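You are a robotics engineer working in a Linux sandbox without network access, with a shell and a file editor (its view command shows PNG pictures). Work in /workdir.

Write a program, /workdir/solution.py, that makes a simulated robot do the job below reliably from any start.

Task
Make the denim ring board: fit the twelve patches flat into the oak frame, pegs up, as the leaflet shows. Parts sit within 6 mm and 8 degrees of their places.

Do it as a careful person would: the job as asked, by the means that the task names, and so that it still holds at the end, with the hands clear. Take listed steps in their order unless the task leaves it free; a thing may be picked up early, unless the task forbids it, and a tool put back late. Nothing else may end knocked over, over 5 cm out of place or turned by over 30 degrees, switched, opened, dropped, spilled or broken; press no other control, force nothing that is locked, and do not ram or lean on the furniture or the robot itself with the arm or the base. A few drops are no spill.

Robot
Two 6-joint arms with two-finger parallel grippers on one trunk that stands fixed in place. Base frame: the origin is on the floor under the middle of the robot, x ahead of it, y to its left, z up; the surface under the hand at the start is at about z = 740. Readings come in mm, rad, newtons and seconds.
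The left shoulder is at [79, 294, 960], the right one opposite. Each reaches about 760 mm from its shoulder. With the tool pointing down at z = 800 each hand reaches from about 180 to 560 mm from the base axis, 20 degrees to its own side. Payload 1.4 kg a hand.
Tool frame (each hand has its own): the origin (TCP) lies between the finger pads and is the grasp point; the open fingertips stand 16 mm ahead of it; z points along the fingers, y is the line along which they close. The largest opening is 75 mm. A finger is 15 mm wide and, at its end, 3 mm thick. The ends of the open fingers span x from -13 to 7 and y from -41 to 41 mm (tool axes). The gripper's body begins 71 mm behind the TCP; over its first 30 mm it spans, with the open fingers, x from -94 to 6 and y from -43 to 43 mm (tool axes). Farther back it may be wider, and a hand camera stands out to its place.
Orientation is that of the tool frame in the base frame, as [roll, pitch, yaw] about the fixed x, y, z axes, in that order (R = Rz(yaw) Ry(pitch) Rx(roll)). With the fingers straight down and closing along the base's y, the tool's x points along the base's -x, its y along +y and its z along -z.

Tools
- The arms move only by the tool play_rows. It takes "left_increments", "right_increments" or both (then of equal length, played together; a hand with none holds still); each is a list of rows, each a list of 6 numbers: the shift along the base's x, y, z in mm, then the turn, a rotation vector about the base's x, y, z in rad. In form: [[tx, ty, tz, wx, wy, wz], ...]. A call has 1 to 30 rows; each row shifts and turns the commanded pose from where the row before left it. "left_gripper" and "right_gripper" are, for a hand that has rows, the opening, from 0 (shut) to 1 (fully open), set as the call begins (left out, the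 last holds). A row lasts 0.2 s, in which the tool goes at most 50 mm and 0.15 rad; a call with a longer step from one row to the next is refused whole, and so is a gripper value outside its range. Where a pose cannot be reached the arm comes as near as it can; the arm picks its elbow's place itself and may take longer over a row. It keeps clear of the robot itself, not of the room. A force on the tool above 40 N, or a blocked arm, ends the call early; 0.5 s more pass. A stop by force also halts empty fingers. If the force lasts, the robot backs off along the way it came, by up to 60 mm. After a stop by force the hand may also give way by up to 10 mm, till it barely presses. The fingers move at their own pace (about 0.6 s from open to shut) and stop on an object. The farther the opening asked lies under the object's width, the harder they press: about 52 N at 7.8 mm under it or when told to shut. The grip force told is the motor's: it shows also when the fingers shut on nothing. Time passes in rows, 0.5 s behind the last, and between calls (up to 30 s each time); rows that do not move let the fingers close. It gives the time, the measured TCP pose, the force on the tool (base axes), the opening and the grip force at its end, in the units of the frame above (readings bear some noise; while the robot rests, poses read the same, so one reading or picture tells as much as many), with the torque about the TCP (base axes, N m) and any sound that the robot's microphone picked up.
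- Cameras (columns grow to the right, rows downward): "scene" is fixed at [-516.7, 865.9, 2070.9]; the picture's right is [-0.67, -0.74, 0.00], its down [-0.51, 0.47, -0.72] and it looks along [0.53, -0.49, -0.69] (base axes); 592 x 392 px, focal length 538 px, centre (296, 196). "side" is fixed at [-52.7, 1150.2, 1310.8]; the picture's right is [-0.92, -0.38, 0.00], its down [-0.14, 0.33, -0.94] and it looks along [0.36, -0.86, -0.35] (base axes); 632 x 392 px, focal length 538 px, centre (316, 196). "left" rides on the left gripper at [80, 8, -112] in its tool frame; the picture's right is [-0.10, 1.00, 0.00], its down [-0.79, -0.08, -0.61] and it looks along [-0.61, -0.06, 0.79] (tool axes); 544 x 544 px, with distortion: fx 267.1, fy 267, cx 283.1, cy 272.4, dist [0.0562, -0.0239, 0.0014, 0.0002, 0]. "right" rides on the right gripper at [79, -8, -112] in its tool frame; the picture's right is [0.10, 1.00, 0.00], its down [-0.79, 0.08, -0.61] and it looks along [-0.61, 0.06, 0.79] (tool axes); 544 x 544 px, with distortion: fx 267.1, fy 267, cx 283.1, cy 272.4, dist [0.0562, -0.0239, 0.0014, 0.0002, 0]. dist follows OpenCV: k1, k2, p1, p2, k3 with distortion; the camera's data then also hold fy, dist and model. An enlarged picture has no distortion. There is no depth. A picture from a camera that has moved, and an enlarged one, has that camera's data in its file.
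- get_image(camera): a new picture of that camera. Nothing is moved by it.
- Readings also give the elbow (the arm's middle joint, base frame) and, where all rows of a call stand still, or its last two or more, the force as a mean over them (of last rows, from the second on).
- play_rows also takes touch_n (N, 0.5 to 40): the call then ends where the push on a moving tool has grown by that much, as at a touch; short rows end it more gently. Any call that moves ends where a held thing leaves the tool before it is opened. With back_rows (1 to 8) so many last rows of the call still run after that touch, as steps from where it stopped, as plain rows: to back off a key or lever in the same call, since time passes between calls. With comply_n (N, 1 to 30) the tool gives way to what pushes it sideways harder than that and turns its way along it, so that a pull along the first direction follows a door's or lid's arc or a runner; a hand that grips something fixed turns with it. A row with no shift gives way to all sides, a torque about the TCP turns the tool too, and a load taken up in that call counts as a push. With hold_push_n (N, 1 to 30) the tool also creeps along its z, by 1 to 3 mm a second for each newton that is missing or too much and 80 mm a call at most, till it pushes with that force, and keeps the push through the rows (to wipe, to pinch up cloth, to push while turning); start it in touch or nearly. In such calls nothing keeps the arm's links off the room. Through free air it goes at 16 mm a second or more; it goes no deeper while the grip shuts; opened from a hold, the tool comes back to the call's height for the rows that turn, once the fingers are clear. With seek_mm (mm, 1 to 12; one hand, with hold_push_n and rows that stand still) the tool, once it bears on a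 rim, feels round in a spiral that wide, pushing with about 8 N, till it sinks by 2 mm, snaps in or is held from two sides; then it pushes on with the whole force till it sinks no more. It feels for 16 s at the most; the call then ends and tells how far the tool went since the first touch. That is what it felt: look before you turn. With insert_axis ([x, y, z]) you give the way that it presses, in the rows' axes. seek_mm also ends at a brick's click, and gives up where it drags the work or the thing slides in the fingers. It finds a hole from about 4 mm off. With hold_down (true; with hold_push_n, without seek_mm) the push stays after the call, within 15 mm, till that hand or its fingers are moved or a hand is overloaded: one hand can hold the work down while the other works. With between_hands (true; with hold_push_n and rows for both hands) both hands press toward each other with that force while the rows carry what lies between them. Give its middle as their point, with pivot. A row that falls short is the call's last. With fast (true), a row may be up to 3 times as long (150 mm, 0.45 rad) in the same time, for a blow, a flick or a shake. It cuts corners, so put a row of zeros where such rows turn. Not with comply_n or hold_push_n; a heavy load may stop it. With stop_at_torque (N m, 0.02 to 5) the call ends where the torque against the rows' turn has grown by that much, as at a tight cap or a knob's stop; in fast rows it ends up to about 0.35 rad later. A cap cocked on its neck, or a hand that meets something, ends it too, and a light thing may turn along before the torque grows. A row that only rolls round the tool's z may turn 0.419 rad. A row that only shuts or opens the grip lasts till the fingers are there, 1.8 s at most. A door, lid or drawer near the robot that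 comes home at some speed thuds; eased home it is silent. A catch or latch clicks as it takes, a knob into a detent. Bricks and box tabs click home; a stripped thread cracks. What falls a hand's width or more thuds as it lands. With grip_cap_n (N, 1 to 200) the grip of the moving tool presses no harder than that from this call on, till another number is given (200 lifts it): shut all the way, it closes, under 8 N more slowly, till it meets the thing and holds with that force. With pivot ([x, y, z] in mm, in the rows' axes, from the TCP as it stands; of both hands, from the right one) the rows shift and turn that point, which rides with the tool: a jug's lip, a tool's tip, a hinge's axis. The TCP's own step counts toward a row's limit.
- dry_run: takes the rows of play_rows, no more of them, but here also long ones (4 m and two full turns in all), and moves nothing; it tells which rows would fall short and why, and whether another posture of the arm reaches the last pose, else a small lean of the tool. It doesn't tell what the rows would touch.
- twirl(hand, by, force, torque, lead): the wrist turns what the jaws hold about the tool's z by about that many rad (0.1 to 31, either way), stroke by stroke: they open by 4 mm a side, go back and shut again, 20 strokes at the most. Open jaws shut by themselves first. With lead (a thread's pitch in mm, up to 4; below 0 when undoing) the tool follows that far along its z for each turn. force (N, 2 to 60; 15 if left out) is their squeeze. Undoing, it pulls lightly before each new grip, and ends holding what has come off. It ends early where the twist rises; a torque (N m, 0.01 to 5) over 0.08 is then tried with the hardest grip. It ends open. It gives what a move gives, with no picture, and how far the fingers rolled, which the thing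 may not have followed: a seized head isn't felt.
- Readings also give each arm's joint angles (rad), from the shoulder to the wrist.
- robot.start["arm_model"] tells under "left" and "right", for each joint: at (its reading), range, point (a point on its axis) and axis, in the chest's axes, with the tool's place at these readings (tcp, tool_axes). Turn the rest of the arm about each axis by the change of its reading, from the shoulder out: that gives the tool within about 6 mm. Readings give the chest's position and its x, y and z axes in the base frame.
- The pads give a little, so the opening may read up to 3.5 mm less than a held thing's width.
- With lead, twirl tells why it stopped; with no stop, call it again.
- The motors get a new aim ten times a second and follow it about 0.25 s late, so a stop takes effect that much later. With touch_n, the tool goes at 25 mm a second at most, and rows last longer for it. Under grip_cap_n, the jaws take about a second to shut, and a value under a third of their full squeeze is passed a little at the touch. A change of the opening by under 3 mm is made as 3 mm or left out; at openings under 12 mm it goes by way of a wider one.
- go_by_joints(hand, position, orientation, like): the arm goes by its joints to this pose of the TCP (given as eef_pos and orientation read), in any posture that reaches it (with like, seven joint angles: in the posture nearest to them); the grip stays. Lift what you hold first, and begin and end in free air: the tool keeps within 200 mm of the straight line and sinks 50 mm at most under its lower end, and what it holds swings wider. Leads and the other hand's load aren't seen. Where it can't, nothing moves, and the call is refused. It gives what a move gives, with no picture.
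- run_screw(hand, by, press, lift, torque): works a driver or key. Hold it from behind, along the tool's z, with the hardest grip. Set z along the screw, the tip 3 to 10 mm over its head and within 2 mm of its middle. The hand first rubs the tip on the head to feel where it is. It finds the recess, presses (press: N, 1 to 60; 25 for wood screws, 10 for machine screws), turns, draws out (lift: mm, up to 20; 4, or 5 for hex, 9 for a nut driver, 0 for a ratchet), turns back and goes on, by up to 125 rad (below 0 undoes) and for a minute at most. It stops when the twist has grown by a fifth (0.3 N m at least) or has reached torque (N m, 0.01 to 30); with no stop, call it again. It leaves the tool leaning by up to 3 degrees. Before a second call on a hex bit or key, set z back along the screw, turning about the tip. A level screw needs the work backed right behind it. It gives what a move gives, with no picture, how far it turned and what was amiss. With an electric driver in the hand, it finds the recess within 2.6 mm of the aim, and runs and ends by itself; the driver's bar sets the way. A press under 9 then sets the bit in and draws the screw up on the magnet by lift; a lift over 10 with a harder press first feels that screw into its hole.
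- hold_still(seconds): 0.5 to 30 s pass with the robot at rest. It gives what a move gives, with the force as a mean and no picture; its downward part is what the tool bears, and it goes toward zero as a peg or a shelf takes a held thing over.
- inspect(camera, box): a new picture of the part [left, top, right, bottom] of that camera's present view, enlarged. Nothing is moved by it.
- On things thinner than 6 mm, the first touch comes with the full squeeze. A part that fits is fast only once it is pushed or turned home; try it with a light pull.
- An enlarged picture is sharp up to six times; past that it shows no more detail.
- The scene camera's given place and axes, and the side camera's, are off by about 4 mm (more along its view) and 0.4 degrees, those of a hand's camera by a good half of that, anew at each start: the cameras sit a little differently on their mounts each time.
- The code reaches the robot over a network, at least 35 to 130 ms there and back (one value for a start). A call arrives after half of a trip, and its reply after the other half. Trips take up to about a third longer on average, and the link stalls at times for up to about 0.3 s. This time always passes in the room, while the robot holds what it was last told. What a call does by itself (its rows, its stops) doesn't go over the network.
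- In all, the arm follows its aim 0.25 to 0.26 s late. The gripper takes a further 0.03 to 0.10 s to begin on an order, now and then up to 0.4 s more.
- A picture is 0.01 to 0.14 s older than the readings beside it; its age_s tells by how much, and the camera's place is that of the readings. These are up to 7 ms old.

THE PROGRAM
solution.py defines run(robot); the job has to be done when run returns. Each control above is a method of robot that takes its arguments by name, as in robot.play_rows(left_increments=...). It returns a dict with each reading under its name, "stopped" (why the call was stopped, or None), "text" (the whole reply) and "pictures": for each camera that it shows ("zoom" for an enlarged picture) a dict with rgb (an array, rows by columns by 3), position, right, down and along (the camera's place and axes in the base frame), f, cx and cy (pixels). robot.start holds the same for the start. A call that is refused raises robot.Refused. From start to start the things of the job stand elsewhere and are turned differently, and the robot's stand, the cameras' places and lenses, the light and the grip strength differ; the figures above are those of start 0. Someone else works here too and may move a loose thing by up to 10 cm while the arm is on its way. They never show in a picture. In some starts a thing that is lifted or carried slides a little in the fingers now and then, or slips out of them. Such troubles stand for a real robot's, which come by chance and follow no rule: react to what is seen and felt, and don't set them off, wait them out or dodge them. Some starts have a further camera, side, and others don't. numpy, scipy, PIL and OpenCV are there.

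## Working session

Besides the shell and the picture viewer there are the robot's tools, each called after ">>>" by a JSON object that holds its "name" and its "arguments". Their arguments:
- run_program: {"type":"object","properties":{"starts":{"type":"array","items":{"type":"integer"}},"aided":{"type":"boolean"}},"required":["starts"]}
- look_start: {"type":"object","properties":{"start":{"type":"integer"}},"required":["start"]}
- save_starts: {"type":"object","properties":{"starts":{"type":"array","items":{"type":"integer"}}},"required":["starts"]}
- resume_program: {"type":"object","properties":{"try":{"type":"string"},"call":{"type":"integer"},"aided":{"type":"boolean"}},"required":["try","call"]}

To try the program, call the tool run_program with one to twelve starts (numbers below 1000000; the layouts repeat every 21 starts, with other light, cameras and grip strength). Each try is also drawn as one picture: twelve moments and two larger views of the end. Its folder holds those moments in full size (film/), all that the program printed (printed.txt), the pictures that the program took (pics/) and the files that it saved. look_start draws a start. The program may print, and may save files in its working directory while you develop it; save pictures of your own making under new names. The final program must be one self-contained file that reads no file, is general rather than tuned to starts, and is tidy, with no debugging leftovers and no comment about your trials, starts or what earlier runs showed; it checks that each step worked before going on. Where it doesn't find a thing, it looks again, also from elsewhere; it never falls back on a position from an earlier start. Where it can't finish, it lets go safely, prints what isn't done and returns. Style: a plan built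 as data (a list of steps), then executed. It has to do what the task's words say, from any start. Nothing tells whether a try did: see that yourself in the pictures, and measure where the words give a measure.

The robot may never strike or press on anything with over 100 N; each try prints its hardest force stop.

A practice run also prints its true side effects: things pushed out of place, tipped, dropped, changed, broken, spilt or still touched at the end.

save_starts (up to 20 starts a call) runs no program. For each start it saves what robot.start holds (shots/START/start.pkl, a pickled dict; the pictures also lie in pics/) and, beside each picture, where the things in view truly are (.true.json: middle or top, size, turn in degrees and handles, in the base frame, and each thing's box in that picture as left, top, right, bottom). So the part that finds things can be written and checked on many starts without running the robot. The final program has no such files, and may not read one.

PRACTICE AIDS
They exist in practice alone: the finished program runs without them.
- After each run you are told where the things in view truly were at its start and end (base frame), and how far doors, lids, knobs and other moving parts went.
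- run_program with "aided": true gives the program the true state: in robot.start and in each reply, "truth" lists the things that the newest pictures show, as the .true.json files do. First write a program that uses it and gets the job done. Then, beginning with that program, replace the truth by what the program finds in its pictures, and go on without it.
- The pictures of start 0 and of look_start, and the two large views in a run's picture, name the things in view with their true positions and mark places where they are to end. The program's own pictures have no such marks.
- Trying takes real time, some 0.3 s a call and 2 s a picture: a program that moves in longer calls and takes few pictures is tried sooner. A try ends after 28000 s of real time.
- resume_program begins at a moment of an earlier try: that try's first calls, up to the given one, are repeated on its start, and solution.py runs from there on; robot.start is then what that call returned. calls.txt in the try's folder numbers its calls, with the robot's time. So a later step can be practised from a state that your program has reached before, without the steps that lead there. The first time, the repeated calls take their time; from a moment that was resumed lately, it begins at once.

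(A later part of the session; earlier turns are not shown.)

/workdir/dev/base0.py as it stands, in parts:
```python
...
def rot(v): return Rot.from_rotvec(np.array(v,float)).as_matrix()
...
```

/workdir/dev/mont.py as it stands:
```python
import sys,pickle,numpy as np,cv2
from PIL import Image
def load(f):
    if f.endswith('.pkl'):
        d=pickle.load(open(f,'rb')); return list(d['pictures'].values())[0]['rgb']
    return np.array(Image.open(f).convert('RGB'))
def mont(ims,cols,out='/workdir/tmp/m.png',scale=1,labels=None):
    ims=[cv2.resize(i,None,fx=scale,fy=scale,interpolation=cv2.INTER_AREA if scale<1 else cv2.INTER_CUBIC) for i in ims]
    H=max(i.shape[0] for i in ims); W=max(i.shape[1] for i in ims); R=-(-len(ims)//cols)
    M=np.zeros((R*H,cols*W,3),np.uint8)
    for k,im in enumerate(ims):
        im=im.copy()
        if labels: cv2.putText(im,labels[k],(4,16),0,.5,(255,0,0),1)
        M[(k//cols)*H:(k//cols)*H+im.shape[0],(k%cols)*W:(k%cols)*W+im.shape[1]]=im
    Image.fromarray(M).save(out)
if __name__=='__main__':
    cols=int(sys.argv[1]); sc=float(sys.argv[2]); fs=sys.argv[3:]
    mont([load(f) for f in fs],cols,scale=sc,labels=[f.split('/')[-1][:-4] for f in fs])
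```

>>> {"name": "run_program", "arguments": {"starts": [1,2,9,11], "aided": true}}

```text
start 1: the program ran to its end; ended at 88 s after 68 calls; force stops 0; side effects: none; picture: runs/004_start1/film.png
truly, at the start (base frame, mm): dark denim patch middle [544.0, -309.0, 758.0], turned 47.0 degrees; pale denim patch middle [659.0, 107.0, 758.0], turned -146.0 degrees; grey denim patch middle [579.0, -421.0, 758.0], turned -59.0 degrees; cream denim patch middle [445.0, 82.0, 758.0], turned 147.0 degrees; grey denim patch middle [752.0, 239.0, 758.0], turned 126.0 degrees; cream denim patch middle [473.0, -477.0, 758.0], turned -70.0 degrees; dark denim patch middle [551.0, 145.0, 758.0], turned -78.0 degrees; pale denim patch middle [310.0, -401.0, 758.0], turned 26.0 degrees; pale denim patch middle [427.0, -346.0, 758.0], turned 160.0 degrees; dark denim patch middle [548.0, 278.0, 758.0], turned 46.0 degrees; cream denim patch middle [720.0, -449.0, 758.0], turned 20.0 degrees; grey denim patch middle [332.0, 101.0, 758.0], turned 96.0 degrees; red square mop pad middle [480.0, 495.0, 753.0], turned -100.0 degrees; oak frame middle [510.0, -120.0, 749.0], turned -90.0 degrees; red square mop pad middle [555.0, 492.0, 753.0], turned -76.0 degrees
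truly, at the end (base frame, mm): dark denim patch middle [544.0, -309.0, 758.0], turned 47.0 degrees; pale denim patch middle [659.0, 107.0, 758.0], turned -146.0 degrees; grey denim patch middle [579.0, -421.0, 758.0], turned -59.0 degrees; cream denim patch middle [445.0, 82.0, 758.0], turned 147.0 degrees; grey denim patch middle [752.0, 239.0, 758.0], turned 126.0 degrees; cream denim patch middle [473.0, -477.0, 758.0], turned -70.0 degrees; dark denim patch middle [551.0, 145.0, 758.0], turned -78.0 degrees; pale denim patch middle [310.0, -401.0, 758.0], turned 26.0 degrees; pale denim patch middle [427.0, -346.0, 758.0], turned 160.0 degrees; dark denim patch middle [548.0, 278.0, 758.0], turned 46.0 degrees; cream denim patch middle [720.0, -449.0, 758.0], turned 20.0 degrees; grey denim patch middle [332.0, 101.0, 758.0], turned 96.0 degrees; red square mop pad middle [480.0, 495.0, 753.0], turned -100.0 degrees; teal square mop pad middle [477.0, 570.0, 753.0], turned -82.0 degrees; red square mop pad middle [555.0, 492.0, 753.0], turned -76.0 degrees; teal square mop pad middle [553.0, 568.0, 753.0], turned -85.0 degrees
9] [0.35 0.48 0.14] F [2.3, -3.4, -0.2] w 75.0
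t=29.8 left cmd [410.21 -24.51 931.55] err [-3.81 -1.69 -7.65] [0.41 0.46 0.21] F [-1.0, 0.3, -1.5] w 14.3
t=31.8 left cmd [ 453.51 -107.84  865.26] err [ 1.29 -1.96  1.44] [-0.43  0.06 -0.09] F [-7.1, 10.3, -2.0] w 75.0
t=33.4 left cmd [382.08 -84.74 930.36] err [-0.08 -1.26 -2.26] [-0.08  0.4  -0.08] F [2.7, -3.6, 1.2] w 14.3
t=36.0 left cmd [482.31  -0.42 936.58] err [-1.51 -0.38  1.22] [ 0.07 -0.17  0.53] F [-4.4, 2.3, -2.0] w 75.0
t=40.3 left cmd [ 250.  450. 1000.] err [-0.1 -2.5 -1.8] [-0.19 -0.07  0.09] F [-0.1, 0.4, -1.1] w 75.0
t=43.6 right cmd [ 422.38 -123.66  890.26] err [-1.08 -1.04  1.64] [0.02 0.26 0.24] F [-1.5, -1.0, -0.5] w 13.9
t=45.5 right cmd [375.11 -56.46 902.37] err [-0.81 -1.54 -0.27] [ 0.03 -0.1  -0.19] F [-2.1, -3.6, -0.7] w 74.4
t=49.1 right cmd [ 473.38 -200.75  956.66] err [-0.38  0.45  1.74] [-0.17 -0.2  -0.39] F [1.9, 0.3, 0.9] w 13.9
t=52.3 right cmd [ 469.37 -109.16  891.71] err [-0.57 -0.64  1.49] [ 0.38  0.   -0.07] F [-8.8, -6.0, -1.4] w 75.0
t=54.8 right cmd [ 424.9  -179.16 1012.88] err [ 0.8   1.26 -2.98] [-0.39  0.01 -0.06] F [0.9, 1.2, 1.0] w 14.6
t=57.4 right cmd [ 507.62 -261.73  937.42] err [-0.22  1.13  2.38] [-0.44 -0.07 -0.36] F [-5.4, -0.3, -1.9] w 74.7
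t=59.0 right cmd [ 490.52 -191.95  854.54] err [ 1.38 -1.85 -2.14] [-0.65  0.15 -0.07] F [3.4, 0.2, -0.4] w 13.9
t=62.8 right cmd [ 491.75 -113.49  888.27] err [-0.15 -1.61  0.83] [ 0.54 -0.26  0.33] F [-3.7, -1.9, -1.3] w 75.0
t=65.9 right cmd [ 482.49 -152.32  872.98] err [ 0.61 -0.58 -1.98] [-0.23  0.24 -0.1 ] F [3.3, 1.0, 0.1] w 14.6
t=67.7 right cmd [ 449.57 -142.99  885.22] err [ 0.83 -0.91 -2.32] [-0.07  0.43  0.1 ] F [2.0, 1.3, 1.3] w 75.0
t=69.5 right cmd [ 454.8  -113.36  942.34] err [-0.4  -1.44  1.06] [ 0.35 -0.2   0.25] F [-4.9, -2.8, -1.1] w 14.6
t=73.1 right cmd [ 508.4  -129.08  877.7 ] err [-0.2   0.58  2.3 ] [ 0.1  -0.51  0.09] F [3.1, 1.9, 0.4] w 75.0
t=74.8 right cmd [ 510.35 -214.44  902.79] err [ 0.95 -0.86 -4.49] [-0.45 -0.29 -0.14] F [4.1, -0.9, 1.2] w 14.6
t=78.8 right cmd [ 470.6  -107.34  924.9 ] err [ 0.6  -0.86  0.3 ] [ 0.03 -0.19  0.21] F [9.5, 4.0, 2.3] w 75.0
t=82.6 right cmd [ 504.99 -145.03  885.38] err [1.31 1.13 3.42] [ 0.15 -0.75 -0.4 ] F [-0.4, 0.3, 0.4] w 14.6
t=83.9 right cmd [ 505.84 -172.73  883.31] err [ 0.46 -0.07 -3.01] [-0.59  0.24 -0.29] F [3.2, 0.1, 0.5] w 75.0
t=87.7 right cmd [ 250. -450. 1000.] err [ 0.5  3.  -2.2] [ 0.39 -0.02  0.6 ] F [1.1, -0.1, -0.4] w 75.0

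start 2: the program ran to its end; ended at 89 s after 68 calls; force stops 0; side effects: none; picture: runs/004_start2/film.png
truly, at the start (base frame, mm): dark denim patch middle [412.0, -149.0, 758.0], turned 65.0 degrees; pale denim patch middle [574.0, 484.0, 758.0], turned -70.0 degrees; grey denim patch middle [639.0, -333.0, 758.0], turned -115.0 degrees; cream denim patch middle [364.0, 345.0, 758.0], turned 30.0 degrees; grey denim patch middle [678.0, 428.0, 758.0], turned -91.0 degrees; cream denim patch middle [297.0, -306.0, 758.0], turned -172.0 degrees; dark denim patch middle [570.0, 275.0, 758.0], turned -169.0 degrees; pale denim patch middle [294.0, 61.0, 758.0], turned 118.0 degrees; pale denim patch middle [798.0, -245.0, 758.0], turned 96.0 degrees; dark denim patch middle [553.0, 378.0, 758.0], turned 48.0 degrees; cream denim patch middle [634.0, -188.0, 758.0], turned -109.0 degrees; grey denim patch middle [382.0, 449.0, 758.0], turned -84.0 degrees; oak frame middle [510.0, 80.0, 749.0], turned -90.0 degrees
truly, at the end (base frame, mm): dark denim patch middle [412.0, -149.0, 758.0], turned 65.0 degrees; pale denim patch middle [574.0, 484.0, 758.0], turned -70.0 degrees; grey denim patch middle [639.0, -333.0, 758.0], turned -115.0 degrees; cream denim patch middle [364.0, 345.0, 758.0], turned 30.0 degrees; grey denim patch middle [678.0, 428.0, 758.0], turned -91.0 degrees; cream denim patch middle [297.0, -306.0, 758.0], turned -172.0 degrees; dark denim patch middle [570.0, 275.0, 758.0], turned -169.0 degrees; pale denim patch middle [294.0, 61.0, 758.0], turned 118.0 degrees; pale denim patch middle [798.0, -245.0, 758.0], turned 96.0 degrees; dark denim patch middle [553.0, 378.0, 758.0], turned 48.0 degrees; cream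 denim patch middle [634.0, -188.0, 758.0], turned -109.0 degrees; grey denim patch middle [382.0, 449.0, 758.0], turned -84.0 degrees
ft cmd [458.9  163.67 889.45] err [-0.7   0.43 -0.15] [-0.21  0.08 -0.11] F [2.6, -0.5, -0.3] w 74.8
t=38.7 left cmd [381.95  64.23 972.48] err [-0.65  1.37  2.12] [-0.28 -0.18 -0.12] F [1.4, -1.4, -0.5] w 14.0
t=41.9 left cmd [463.53 227.28 924.68] err [-2.23 -0.18  2.22] [-0.14 -0.27  0.01] F [-3.4, -1.5, -1.2] w 75.0
t=45.2 left cmd [429.01  75.64 886.67] err [-0.01  1.26  2.03] [-0.29 -0.7  -0.19] F [-1.3, 2.4, -0.4] w 14.4
t=46.8 left cmd [473.15  71.07 921.9 ] err [-0.65  1.53  3.5 ] [-0.02 -0.78 -0.43] F [-6.7, 3.0, -2.0] w 75.0
t=50.4 left cmd [ 250.  450. 1000.] err [-1.2  2.4  0.8] [ 0.29 -0.2  -0.08] F [-2.0, -2.4, -1.3] w 75.0
t=54.6 right cmd [463.54   1.79 922.48] err [ 2.96 -0.79 -0.08] [-0.05 -0.07 -0.45] F [-10.0, -7.4, -1.8] w 14.2
t=56.6 right cmd [420.22  47.82 924.76] err [1.78 0.48 0.24] [0.06 0.07 0.4 ] F [-1.7, -2.4, -0.3] w 74.8
t=58.2 right cmd [392.85 -22.72 937.99] err [ 1.15  2.22 -2.49] [-0.51 -0.05 -0.33] F [2.2, 2.5, 0.7] w 14.0
t=59.9 right cmd [451.41 -38.57 992.25] err [0.79 1.87 0.05] [-0.36 -0.16 -0.12] F [-5.0, -0.9, -4.2] w 75.0
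t=61.7 right cmd [429.78  32.2  895.15] err [3.82 0.3  1.55] [0.38 0.2  0.48] F [2.2, 1.2, 1.1] w 14.0
t=63.1 right cmd [435.92   2.52 930.55] err [ 1.78  2.28 -3.05] [-0.16 -0.1  -0.16] F [-2.5, -2.3, -1.9] w 75.0
t=65.8 right cmd [328.74 108.2  919.2 ] err [ 1.56  0.5  -2.3 ] [0.5  0.15 0.26] F [-1.4, -3.8, -1.8] w 14.0
t=67.4 right cmd [428.1   62.93 916.89] err [ 1.2  -0.63  0.11] [ 0.38 -0.37 -0.16] F [-3.2, -4.4, -2.0] w 75.0
t=69.0 right cmd [410.03  24.21 877.19] err [ 1.97  1.39 -4.29] [-0.29  0.38 -0.65] F [2.6, 3.0, -0.9] w 14.2
t=70.5 right cmd [410.21 -15.49 931.55] err [-0.11  0.49 -4.95] [-0.14  0.26  0.  ] F [-6.2, -3.9, -2.0] w 74.8
t=72.3 right cmd [453.51  67.84 865.26] err [ 3.59  2.26 -0.16] [ 0.55 -0.04  0.03] F [-9.0, -9.7, -2.2] w 14.0
t=73.9 right cmd [382.08  44.74 930.36] err [ 3.52  2.46 -1.96] [ 0.3   0.16 -0.12] F [2.2, 2.4, 0.0] w 75.0
t=76.6 right cmd [482.31 -39.58 936.58] err [ 0.29  1.68 -0.18] [ 0.09  0.01 -0.25] F [-0.2, 0.2, -0.4] w 14.6
t=79.6 right cmd [422.38  76.34 890.26] err [1.92 0.56 0.94] [ 0.53 -0.06  0.23] F [-2.4, -3.2, -1.7] w 75.0
t=83.0 right cmd [507.62 -61.73 937.42] err [2.28 1.03 0.48] [-0.09  0.03 -0.01] F [-8.1, -1.7, -2.3] w 14.4
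t=84.7 right cmd [490.52   8.05 854.54] err [5.48 1.15 1.76] [0.2  0.02 0.41] F [2.0, 0.8, 1.2] w 75.0
t=88.9 right cmd [ 250. -450. 1000.] err [ 2.2  2.2 -1.2] [ 0.01 -0.25 -0.03] F [-2.8, 1.8, -2.3] w 75.0

start 9: the program ran to its end; ended at 86 s after 68 calls; force stops 0; side effects: none; picture: runs/004_start9/film.png
truly, at the start (base frame, mm): dark denim patch middle [251.0, -224.0, 758.0], turned -122.0 degrees; pale denim patch middle [520.0, 337.0, 758.0], turned 166.0 degrees; grey denim patch middle [579.0, -370.0, 758.0], turned -70.0 degrees; cream denim patch middle [648.0, 350.0, 758.0], turned 172.0 degrees; grey denim patch middle [671.0, 250.0, 758.0], turned 115.0 degrees; cream denim patch middle [406.0, -436.0, 758.0], turned -159.0 degrees; dark denim patch middle [491.0, 192.0, 758.0], turned 135.0 degrees; pale denim patch middle [501.0, -248.0, 758.0], turned 72.0 degrees; pale denim patch middle [657.0, -502.0, 758.0], turned -22.0 degrees; dark denim patch middle [501.0, 469.0, 758.0], turned -28.0 degrees; cream denim patch middle [717.0, -340.0, 758.0], turned 168.0 degrees; grey denim patch middle [315.0, 248.0, 758.0], turned -62.0 degrees; oak frame middle [510.0, -20.0, 749.0], turned -90.0 degrees
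truly, at the end (base frame, mm): dark denim patch middle [251.0, -224.0, 758.0], turned -122.0 degrees; pale denim patch middle [520.0, 337.0, 758.0], turned 166.0 degrees; grey denim patch middle [579.0, -370.0, 758.0], turned -70.0 degrees; cream denim patch middle [648.0, 350.0, 758.0], turned 172.0 degrees; grey denim patch middle [671.0, 250.0, 758.0], turned 115.0 degrees; cream denim patch middle [406.0, -436.0, 758.0], turned -159.0 degrees; dark denim patch middle [491.0, 192.0, 758.0], turned 135.0 degrees; pale denim patch middle [501.0, -248.0, 758.0], turned 72.0 degrees; pale denim patch middle [657.0, -502.0, 758.0], turned -22.0 degrees; dark denim patch middle [501.0, 469.0, 758.0], turned -28.0 degrees; cream denim patch middle [717.0, -340.0, 758.0], turned 168.0 degrees; grey denim patch middle [315.0, 248.0, 758.0], turned -62.0 degrees; red square mop pad middle [480.0, 595.0, 753.0], turned -100.0 degrees; teal square mop pad middle [477.0, 670.0, 753.0], turned -82.0 degrees; red square mop pad middle [555.0, 592.0, 753.0], turned -76.0 degrees; teal square mop pad middle [553.0, 668.0, 753.0], turned -85.0 degrees
 [463.54  58.21 922.48] err [-2.34  1.89 -0.18] [-0.15 -0.19  0.33] F [-3.1, 0.8, -0.2] w 74.7
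t=39.1 left cmd [482.81 105.25 973.97] err [-2.31  0.65 -0.37] [ 0.17 -0.21  0.24] F [-3.4, 0.8, -1.0] w 14.6
t=41.9 left cmd [459.46 -11.6  897.7 ] err [-0.76  2.8   3.4 ] [-0.46 -0.22 -0.01] F [-4.1, 3.4, -0.6] w 75.0
t=43.1 left cmd [420.22  12.18 924.76] err [-1.92  3.82 -3.36] [0.09 0.01 0.53] F [2.4, -2.1, 0.0] w 14.3
t=44.7 left cmd [392.85  82.72 937.99] err [ 0.55  1.08 -2.59] [0.14 0.12 0.44] F [2.2, -2.5, 0.9] w 75.0
t=48.1 left cmd [ 250.  450. 1000.] err [-0.9  1.2 -1.1] [-0.11 -0.47  0.2 ] F [0.8, -0.4, -0.8] w 75.0
t=52.1 right cmd [458.06 -31.47 926.6 ] err [-0.66 -4.63  1.9 ] [ 0.13  0.37 -0.23] F [-4.7, -3.9, -2.4] w 14.6
t=54.5 right cmd [ 451.41 -138.57  992.25] err [ 1.79  3.07 -2.35] [-0.16 -0.01 -0.16] F [2.2, 2.3, 0.6] w 74.4
t=56.3 right cmd [489.92 -48.31 882.51] err [-3.62 -3.49 -0.31] [ 0.17  0.26 -0.05] F [-2.7, -2.1, 0.7] w 13.9
t=58.2 right cmd [429.78 -67.8  895.15] err [ 1.32 -0.9  -2.55] [0.02 0.32 0.34] F [6.9, 2.6, -0.2] w 75.0
t=60.2 right cmd [491.18 -60.25 891.84] err [-1.78  1.55  0.76] [-0.29 -0.2  -0.02] F [-11.1, -5.7, -2.2] w 14.3
t=61.6 right cmd [435.92 -97.48 930.55] err [ 1.58  2.88 -1.75] [0.14 0.13 0.42] F [3.2, 2.2, 1.2] w 74.7
t=64.3 right cmd [328.74   8.2  919.2 ] err [ 0.46 -0.7   0.4 ] [0.3  0.06 0.05] F [0.7, -1.8, -0.4] w 14.3
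t=65.9 right cmd [428.1  -37.07 916.89] err [-1.3  -0.53  0.11] [-0.16 -0.19 -0.24] F [-4.0, -1.7, -0.4] w 74.4
t=67.3 right cmd [481.37 -27.46 873.81] err [-0.77  1.16  0.29] [ 0.05 -0.33 -0.25] F [-11.7, -6.1, -2.2] w 14.6
t=69.1 right cmd [410.03 -75.79 877.19] err [ 0.27 -0.21 -0.59] [-0.12  0.15 -0.39] F [2.5, 1.2, -0.7] w 75.0
t=71.3 right cmd [491.83 -54.56 903.54] err [-2.33 -2.94  0.56] [-0.26  0.11 -0.36] F [-7.2, -3.8, -2.0] w 13.9
t=72.9 right cmd [ 410.21 -115.49  931.55] err [ 3.29  4.49 -3.35] [-0.2  -0.05  0.37] F [2.4, 1.2, 0.3] w 75.0
t=74.7 right cmd [453.51 -32.16 865.26] err [-1.01 -2.04  0.44] [ 0.01 -0.15  0.02] F [-2.6, -2.5, 0.0] w 14.6
t=76.3 right cmd [382.08 -55.26 930.36] err [2.62 2.16 0.04] [ 0.23 -0.16 -0.03] F [2.4, 3.0, 0.8] w 74.7
t=79.0 right cmd [ 482.31 -139.58  936.58] err [-3.01 -0.62  0.32] [-0.07 -0.17 -0.25] F [1.4, 0.4, -0.4] w 14.3
t=82.0 right cmd [422.38 -23.66 890.26] err [-0.48 -0.24  1.04] [ 0.33 -0.13 -0.11] F [4.4, 5.1, 1.3] w 75.0
t=85.8 right cmd [ 250. -450. 1000.] err [0.3 4.2 0.5] [ 0.05 -0.14 -0.2 ] F [-4.1, 3.7, -4.7] w 75.0

start 11: the program ran to its end; ended at 87 s after 68 calls; force stops 0; side effects: none; picture: runs/004_start11/film.png
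truly, at the start (base frame, mm): dark denim patch middle [557.0, -221.0, 758.0], turned -38.0 degrees; pale denim patch middle [729.0, 326.0, 758.0], turned -25.0 degrees; grey denim patch middle [646.0, -326.0, 758.0], turned 173.0 degrees; cream denim patch middle [292.0, 87.0, 758.0], turned -169.0 degrees; grey denim patch middle [473.0, 361.0, 758.0], turned -178.0 degrees; cream denim patch middle [346.0, -348.0, 758.0], turned -11.0 degrees; dark denim patch middle [496.0, 226.0, 758.0], turned -180.0 degrees; pale denim patch middle [275.0, -161.0, 758.0], turned 90.0 degrees; pale denim patch middle [657.0, -167.0, 758.0], turned 70.0 degrees; dark denim patch middle [417.0, 491.0, 758.0], turned 88.0 degrees; cream denim patch middle [447.0, -221.0, 758.0], turned 70.0 degrees; grey denim patch middle [605.0, 443.0, 758.0], turned 86.0 degrees; oak frame middle [510.0, 30.0, 749.0], turned -90.0 degrees
truly, at the end (base frame, mm): dark denim patch middle [557.0, -221.0, 758.0], turned -38.0 degrees; pale denim patch middle [729.0, 326.0, 758.0], turned -25.0 degrees; grey denim patch middle [646.0, -326.0, 758.0], turned 173.0 degrees; cream denim patch middle [292.0, 87.0, 758.0], turned -169.0 degrees; grey denim patch middle [473.0, 361.0, 758.0], turned -178.0 degrees; cream denim patch middle [346.0, -348.0, 758.0], turned -11.0 degrees; dark denim patch middle [496.0, 226.0, 758.0], turned -180.0 degrees; pale denim patch middle [275.0, -161.0, 758.0], turned 90.0 degrees; pale denim patch middle [657.0, -167.0, 758.0], turned 70.0 degrees; dark denim patch middle [417.0, 491.0, 758.0], turned 88.0 degrees; cream denim patch middle [447.0, -221.0, 758.0], turned 70.0 degrees; grey denim patch middle [605.0, 443.0, 758.0], turned 86.0 degrees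; red square mop pad middle [480.0, 645.0, 753.0], turned -100.0 degrees; teal square mop pad middle [477.0, 720.0, 753.0], turned -82.0 degrees; red square mop pad middle [555.0, 642.0, 753.0], turned -76.0 degrees
886.67] err [-0.51  4.16  0.23] [-0.17 -0.17  0.01] F [-6.3, 4.9, -1.5] w 75.0
t=36.8 left cmd [433.21   0.17 917.43] err [1.59 4.93 0.47] [ 0.15 -0.31 -0.21] F [-3.4, 4.0, -1.7] w 14.3
t=40.1 left cmd [463.54 108.21 922.48] err [-2.34  2.99 -2.88] [-0.09  0.17  0.33] F [-2.5, -0.3, -1.3] w 74.5
t=41.5 left cmd [482.81 155.25 973.97] err [-2.21  3.25  0.13] [ 0.07 -0.29  0.49] F [-8.5, 1.3, -3.6] w 14.5
t=44.4 left cmd [459.46  38.4  897.7 ] err [1.24 2.5  0.3 ] [-0.32 -0.07 -0.38] F [-3.1, 2.2, -0.3] w 75.0
t=48.3 left cmd [ 250.  450. 1000.] err [-1.8 -1.9 -2.4] [ 0.05 -0.23  0.03] F [-2.7, -2.9, -2.3] w 75.0
t=52.6 right cmd [420.22  -2.18 924.76] err [-2.72 -2.82  0.34] [ 0.2  -0.   -0.24] F [-7.7, -7.1, -3.3] w 14.0
t=54.2 right cmd [392.85 -72.72 937.99] err [-2.15  0.42 -2.89] [ 0.08  0.32 -0.25] F [1.2, 2.0, -0.1] w 75.0
t=56.6 right cmd [ 513.52 -122.71  954.09] err [-1.32 -0.79  2.31] [-0.14  0.02  0.11] F [-5.8, -1.0, -2.2] w 14.5
t=58.5 right cmd [451.41 -88.57 992.25] err [ 1.59 -0.73 -3.75] [0.08 0.48 0.04] F [1.0, -0.7, -1.2] w 74.8
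t=60.4 right cmd [429.78 -17.8  895.15] err [ 3.82 -0.1   0.55] [ 0.62 -0.39 -0.03] F [-5.4, -4.0, 0.2] w 13.8
t=62.4 right cmd [491.18 -10.25 891.84] err [-0.88  0.95  1.36] [ 0.07 -0.37 -0.25] F [-11.1, -5.3, -3.1] w 75.0
t=63.8 right cmd [435.92 -47.48 930.55] err [ 1.18  0.88 -4.95] [0.11 0.51 0.54] F [3.5, 2.3, -0.4] w 14.5
t=66.5 right cmd [328.74  58.2  919.2 ] err [ 0.26 -1.7   0.2 ] [ 0.27 -0.17  0.4 ] F [-1.0, -3.5, -0.5] w 75.0
t=68.1 right cmd [428.1   12.93 916.89] err [-0.6   0.07  1.41] [ 0.42 -0.6  -0.44] F [-2.8, -2.0, -1.7] w 14.3
t=69.8 right cmd [410.03 -25.79 877.19] err [ 0.47  1.39 -1.59] [ 0.18  0.19 -0.28] F [2.9, 2.1, -0.3] w 75.0
t=71.2 right cmd [410.21 -65.49 931.55] err [ 0.09 -0.51 -5.55] [-0.22  0.49 -0.11] F [-1.1, -0.3, -1.0] w 13.8
t=73.0 right cmd [453.51  17.84 865.26] err [-1.91 -3.34  0.84] [ 0.37 -0.37  0.3 ] F [-3.6, -3.6, -1.6] w 75.0
t=74.7 right cmd [382.08  -5.26 930.36] err [-0.68  0.56 -2.46] [ 0.5   0.16 -0.01] F [2.1, 2.2, 1.1] w 14.3
t=77.3 right cmd [482.31 -89.58 936.58] err [-3.41 -0.82  0.62] [ 0.04 -0.2  -0.13] F [-3.6, -1.4, -1.1] w 74.8
t=80.4 right cmd [422.38  26.34 890.26] err [ 0.52 -0.84  0.24] [ 0.54 -0.35  0.  ] F [-5.3, -6.8, -0.7] w 14.5
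t=82.2 right cmd [375.11  93.54 902.37] err [ 0.89 -0.24 -0.87] [0.34 0.33 0.28] F [-2.4, -5.3, -2.2] w 74.8
t=86.7 right cmd [ 250. -450. 1000.] err [-1.5 -0.8 -4.3] [-0.29 -0.2  -0.6 ] F [-3.1, 3.4, -3.1] w 74.8
```

```bash
cd /workdir; ls runs; python3 dev/mont.py 4 .75 runs/004_start1/left0?.pkl runs/004_start1/left1[01].pkl
```

```text
002_start1
003_start1
004_start1
004_start11
004_start2
004_start9
```

View /workdir/tmp/m.png

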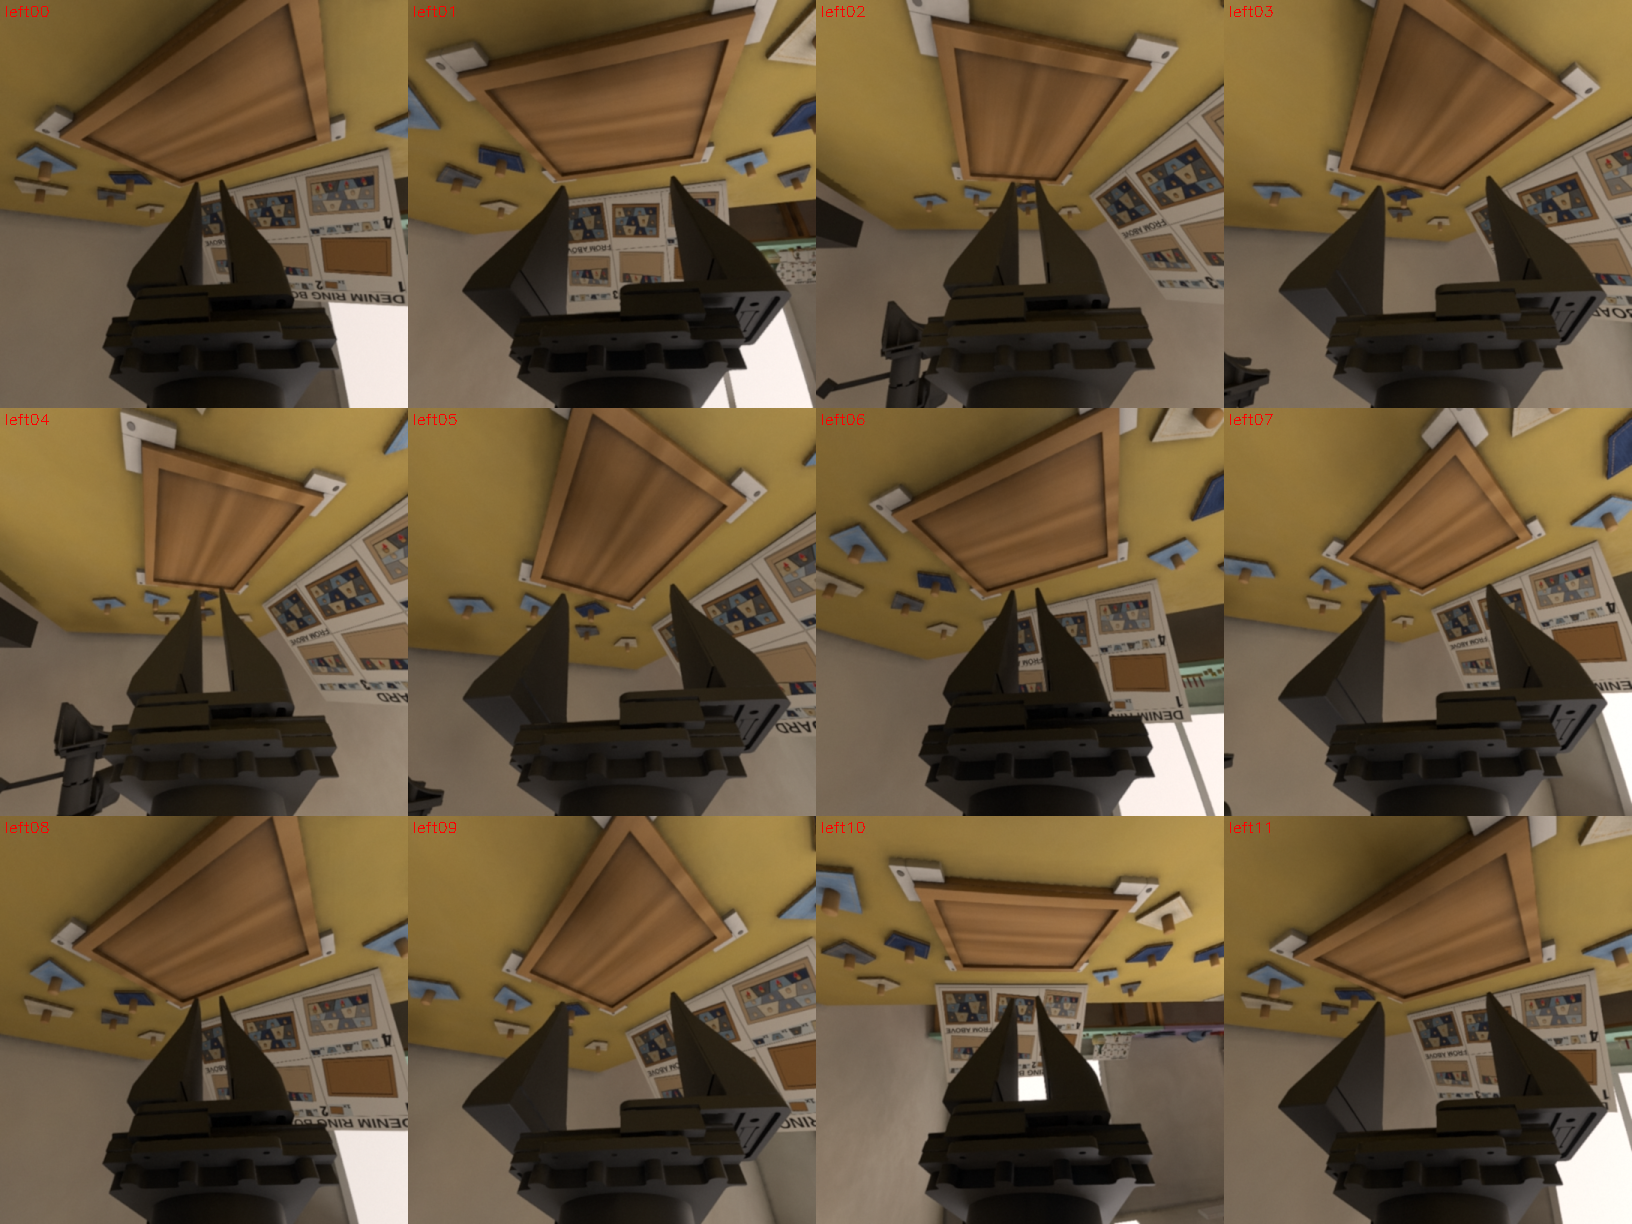

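```bash
cd /workdir/dev; cat > v0.py <<'E'
import pickle,numpy as np,cv2,json,glob
from mont import mont
from base0 import *
cells=np.load('../tmp/cells.npy')
def inset(q,d):
    L=[]
    for i in range(4):
        t=q[(i+1)%4]-q[i];t/=np.linalg.norm(t);n=np.array([-t[1],t[0]]);L.append([*n,-(n@q[i]+d)])
    X=[np.cross(L[i-1],L[i]) for i in range(4)];return np.array([x[:2]/x[2] for x in X])
def cen(q):
    M=cv2.moments(q.astype('f'));return np.array([M['m10'],M['m01']])/M['m00']
def load(f):
    d=pickle.load(open(f,'rb'));return d,list(d['pictures'].values())[0]
def camT(c):
    R=np.array([c['right'],c['down'],c['along']]).T;u,_,v=np.linalg.svd(R);T=np.eye(4);T[:3,:3]=u@v;T[:3,3]=c['position'];return T
def pix(c,Pc):
    x=Pc[...,0]/Pc[...,2];y=Pc[...,1]/Pc[...,2]
    if 'dist' in c:
        k1,k2,p1,p2,k3=c['dist'];r=np.minimum(x*x+y*y,2.2);k=1+r*(k1+r*(k2+r*k3))
        x,y=x*k+2*p1*x*y+p2*(r+2*x*x),y*k+p1*(r+2*y*y)+2*p2*x*y
    return np.stack([x*c['f']+c['cx']-.5,y*c.get('fy',c['f'])+c['cy']-.5],-1)
def tf(T,P): return P@T[:3,:3].T+T[:3,3]
def planar(x,y,a,z=0):
    T=np.eye(4);T[:3,:3]=rot([0,0,a]);T[:3,3]=x,y,z;return T
def rect(a,b,z): return np.array([(-a,-b,z),(a,-b,z),(a,b,z),(-a,b,z)],float)
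def draw(im,c,T,loops,sc=1,col=(255,0,0)):
    for L in loops:
        P=np.concatenate([np.linspace(L[i],L[(i+1)%len(L)],12) for i in range(len(L))]);Pc=tf(T,P)
        u=(pix(c,Pc)+.5)*sc-.5;ok=(Pc[:,2]>20)&(abs(u)<3000).all(1)
        for i in range(len(u)-1):
            if ok[i] and ok[i+1]: cv2.line(im,tuple((u[i]*16).astype(int).tolist()),tuple((u[i+1]*16).astype(int).tolist()),col,1,cv2.LINE_AA,4)
if __name__=='__main__':
    ims=[]
    for f in ['004_start1/left01','004_start1/right03','004_start2/left04','004_start2/right05','004_start9/left01','004_start11/right01']:
        d,c=load(f'../runs/{f}.pkl');fy={'1':-120,'2':80,'9':-20,'11':30}[f.split('/')[0][9:]]
        im=c['rgb'].copy();T=np.linalg.inv(camT(c))@planar(510,fy,-np.pi/2,740)
        draw(im,c,T,[rect(132,104,18),rect(116.5,88.5,18)]);ims.append(im)
    mont(ims,3)
E
python3 v0.py
```

```text
(no output)
```

View /workdir/tmp/m.png

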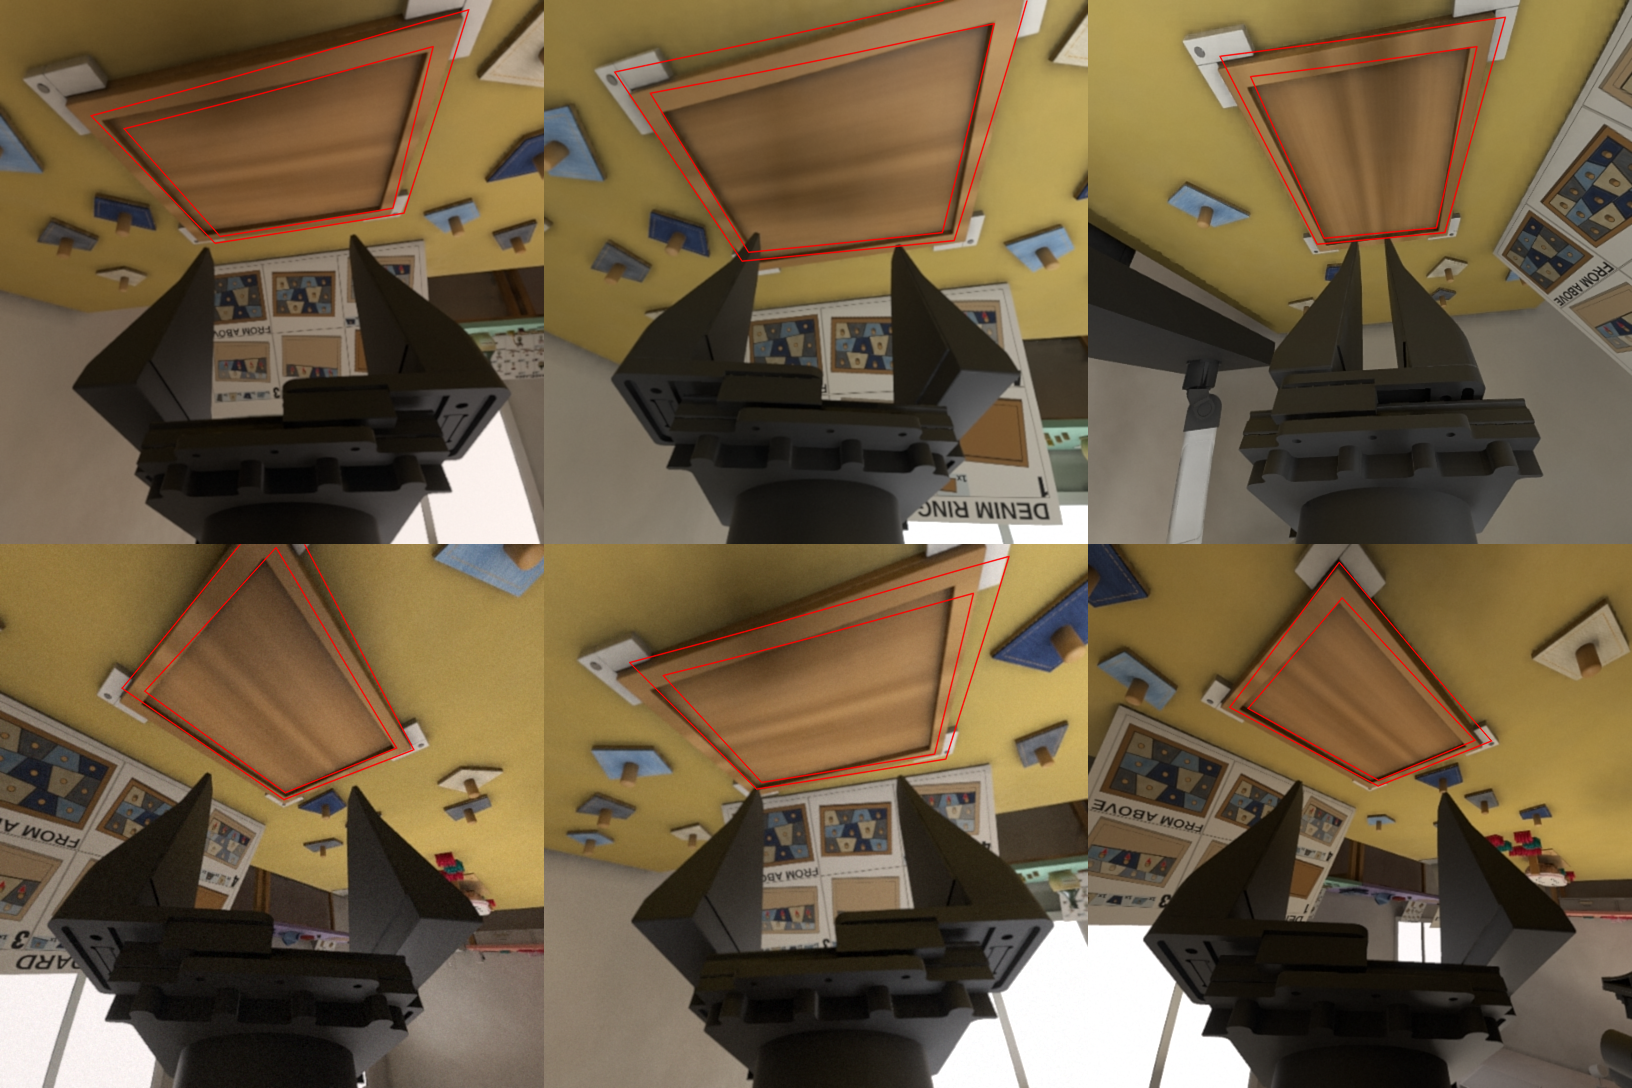

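```bash
cd /workdir; ls . dev runs tmp; python3 - <<'E'
import sys; sys.path.insert(0,'dev')
import pickle,numpy as np,cv2
from mont import *
fs=['004_start1/left01','004_start2/right05','004_start9/left01','004_start11/right01']
mont([load(f'runs/{f}.pkl')[0:270,0:500] for f in fs],2,scale=1.9)
E
```

```text
.:
dev
pics
runs
shots
solution.py
start0
tmp

dev:
base0.py
e2.py
e3.py
kin.py
kin0.py
leaf.py
leaf2.py
mont.py
v0.py

runs:
002_start1
003_start1
004_start1
004_start11
004_start2
004_start9

tmp:
cells.npy
left_0.png
left_1.png
left_2.png
m.png
m2.png
rect.npy
right_0.png
right_1.png
right_2.png
scene_0.png
scene_1.png
scene_2.png
side_0.png
side_1.png
side_2.png
```

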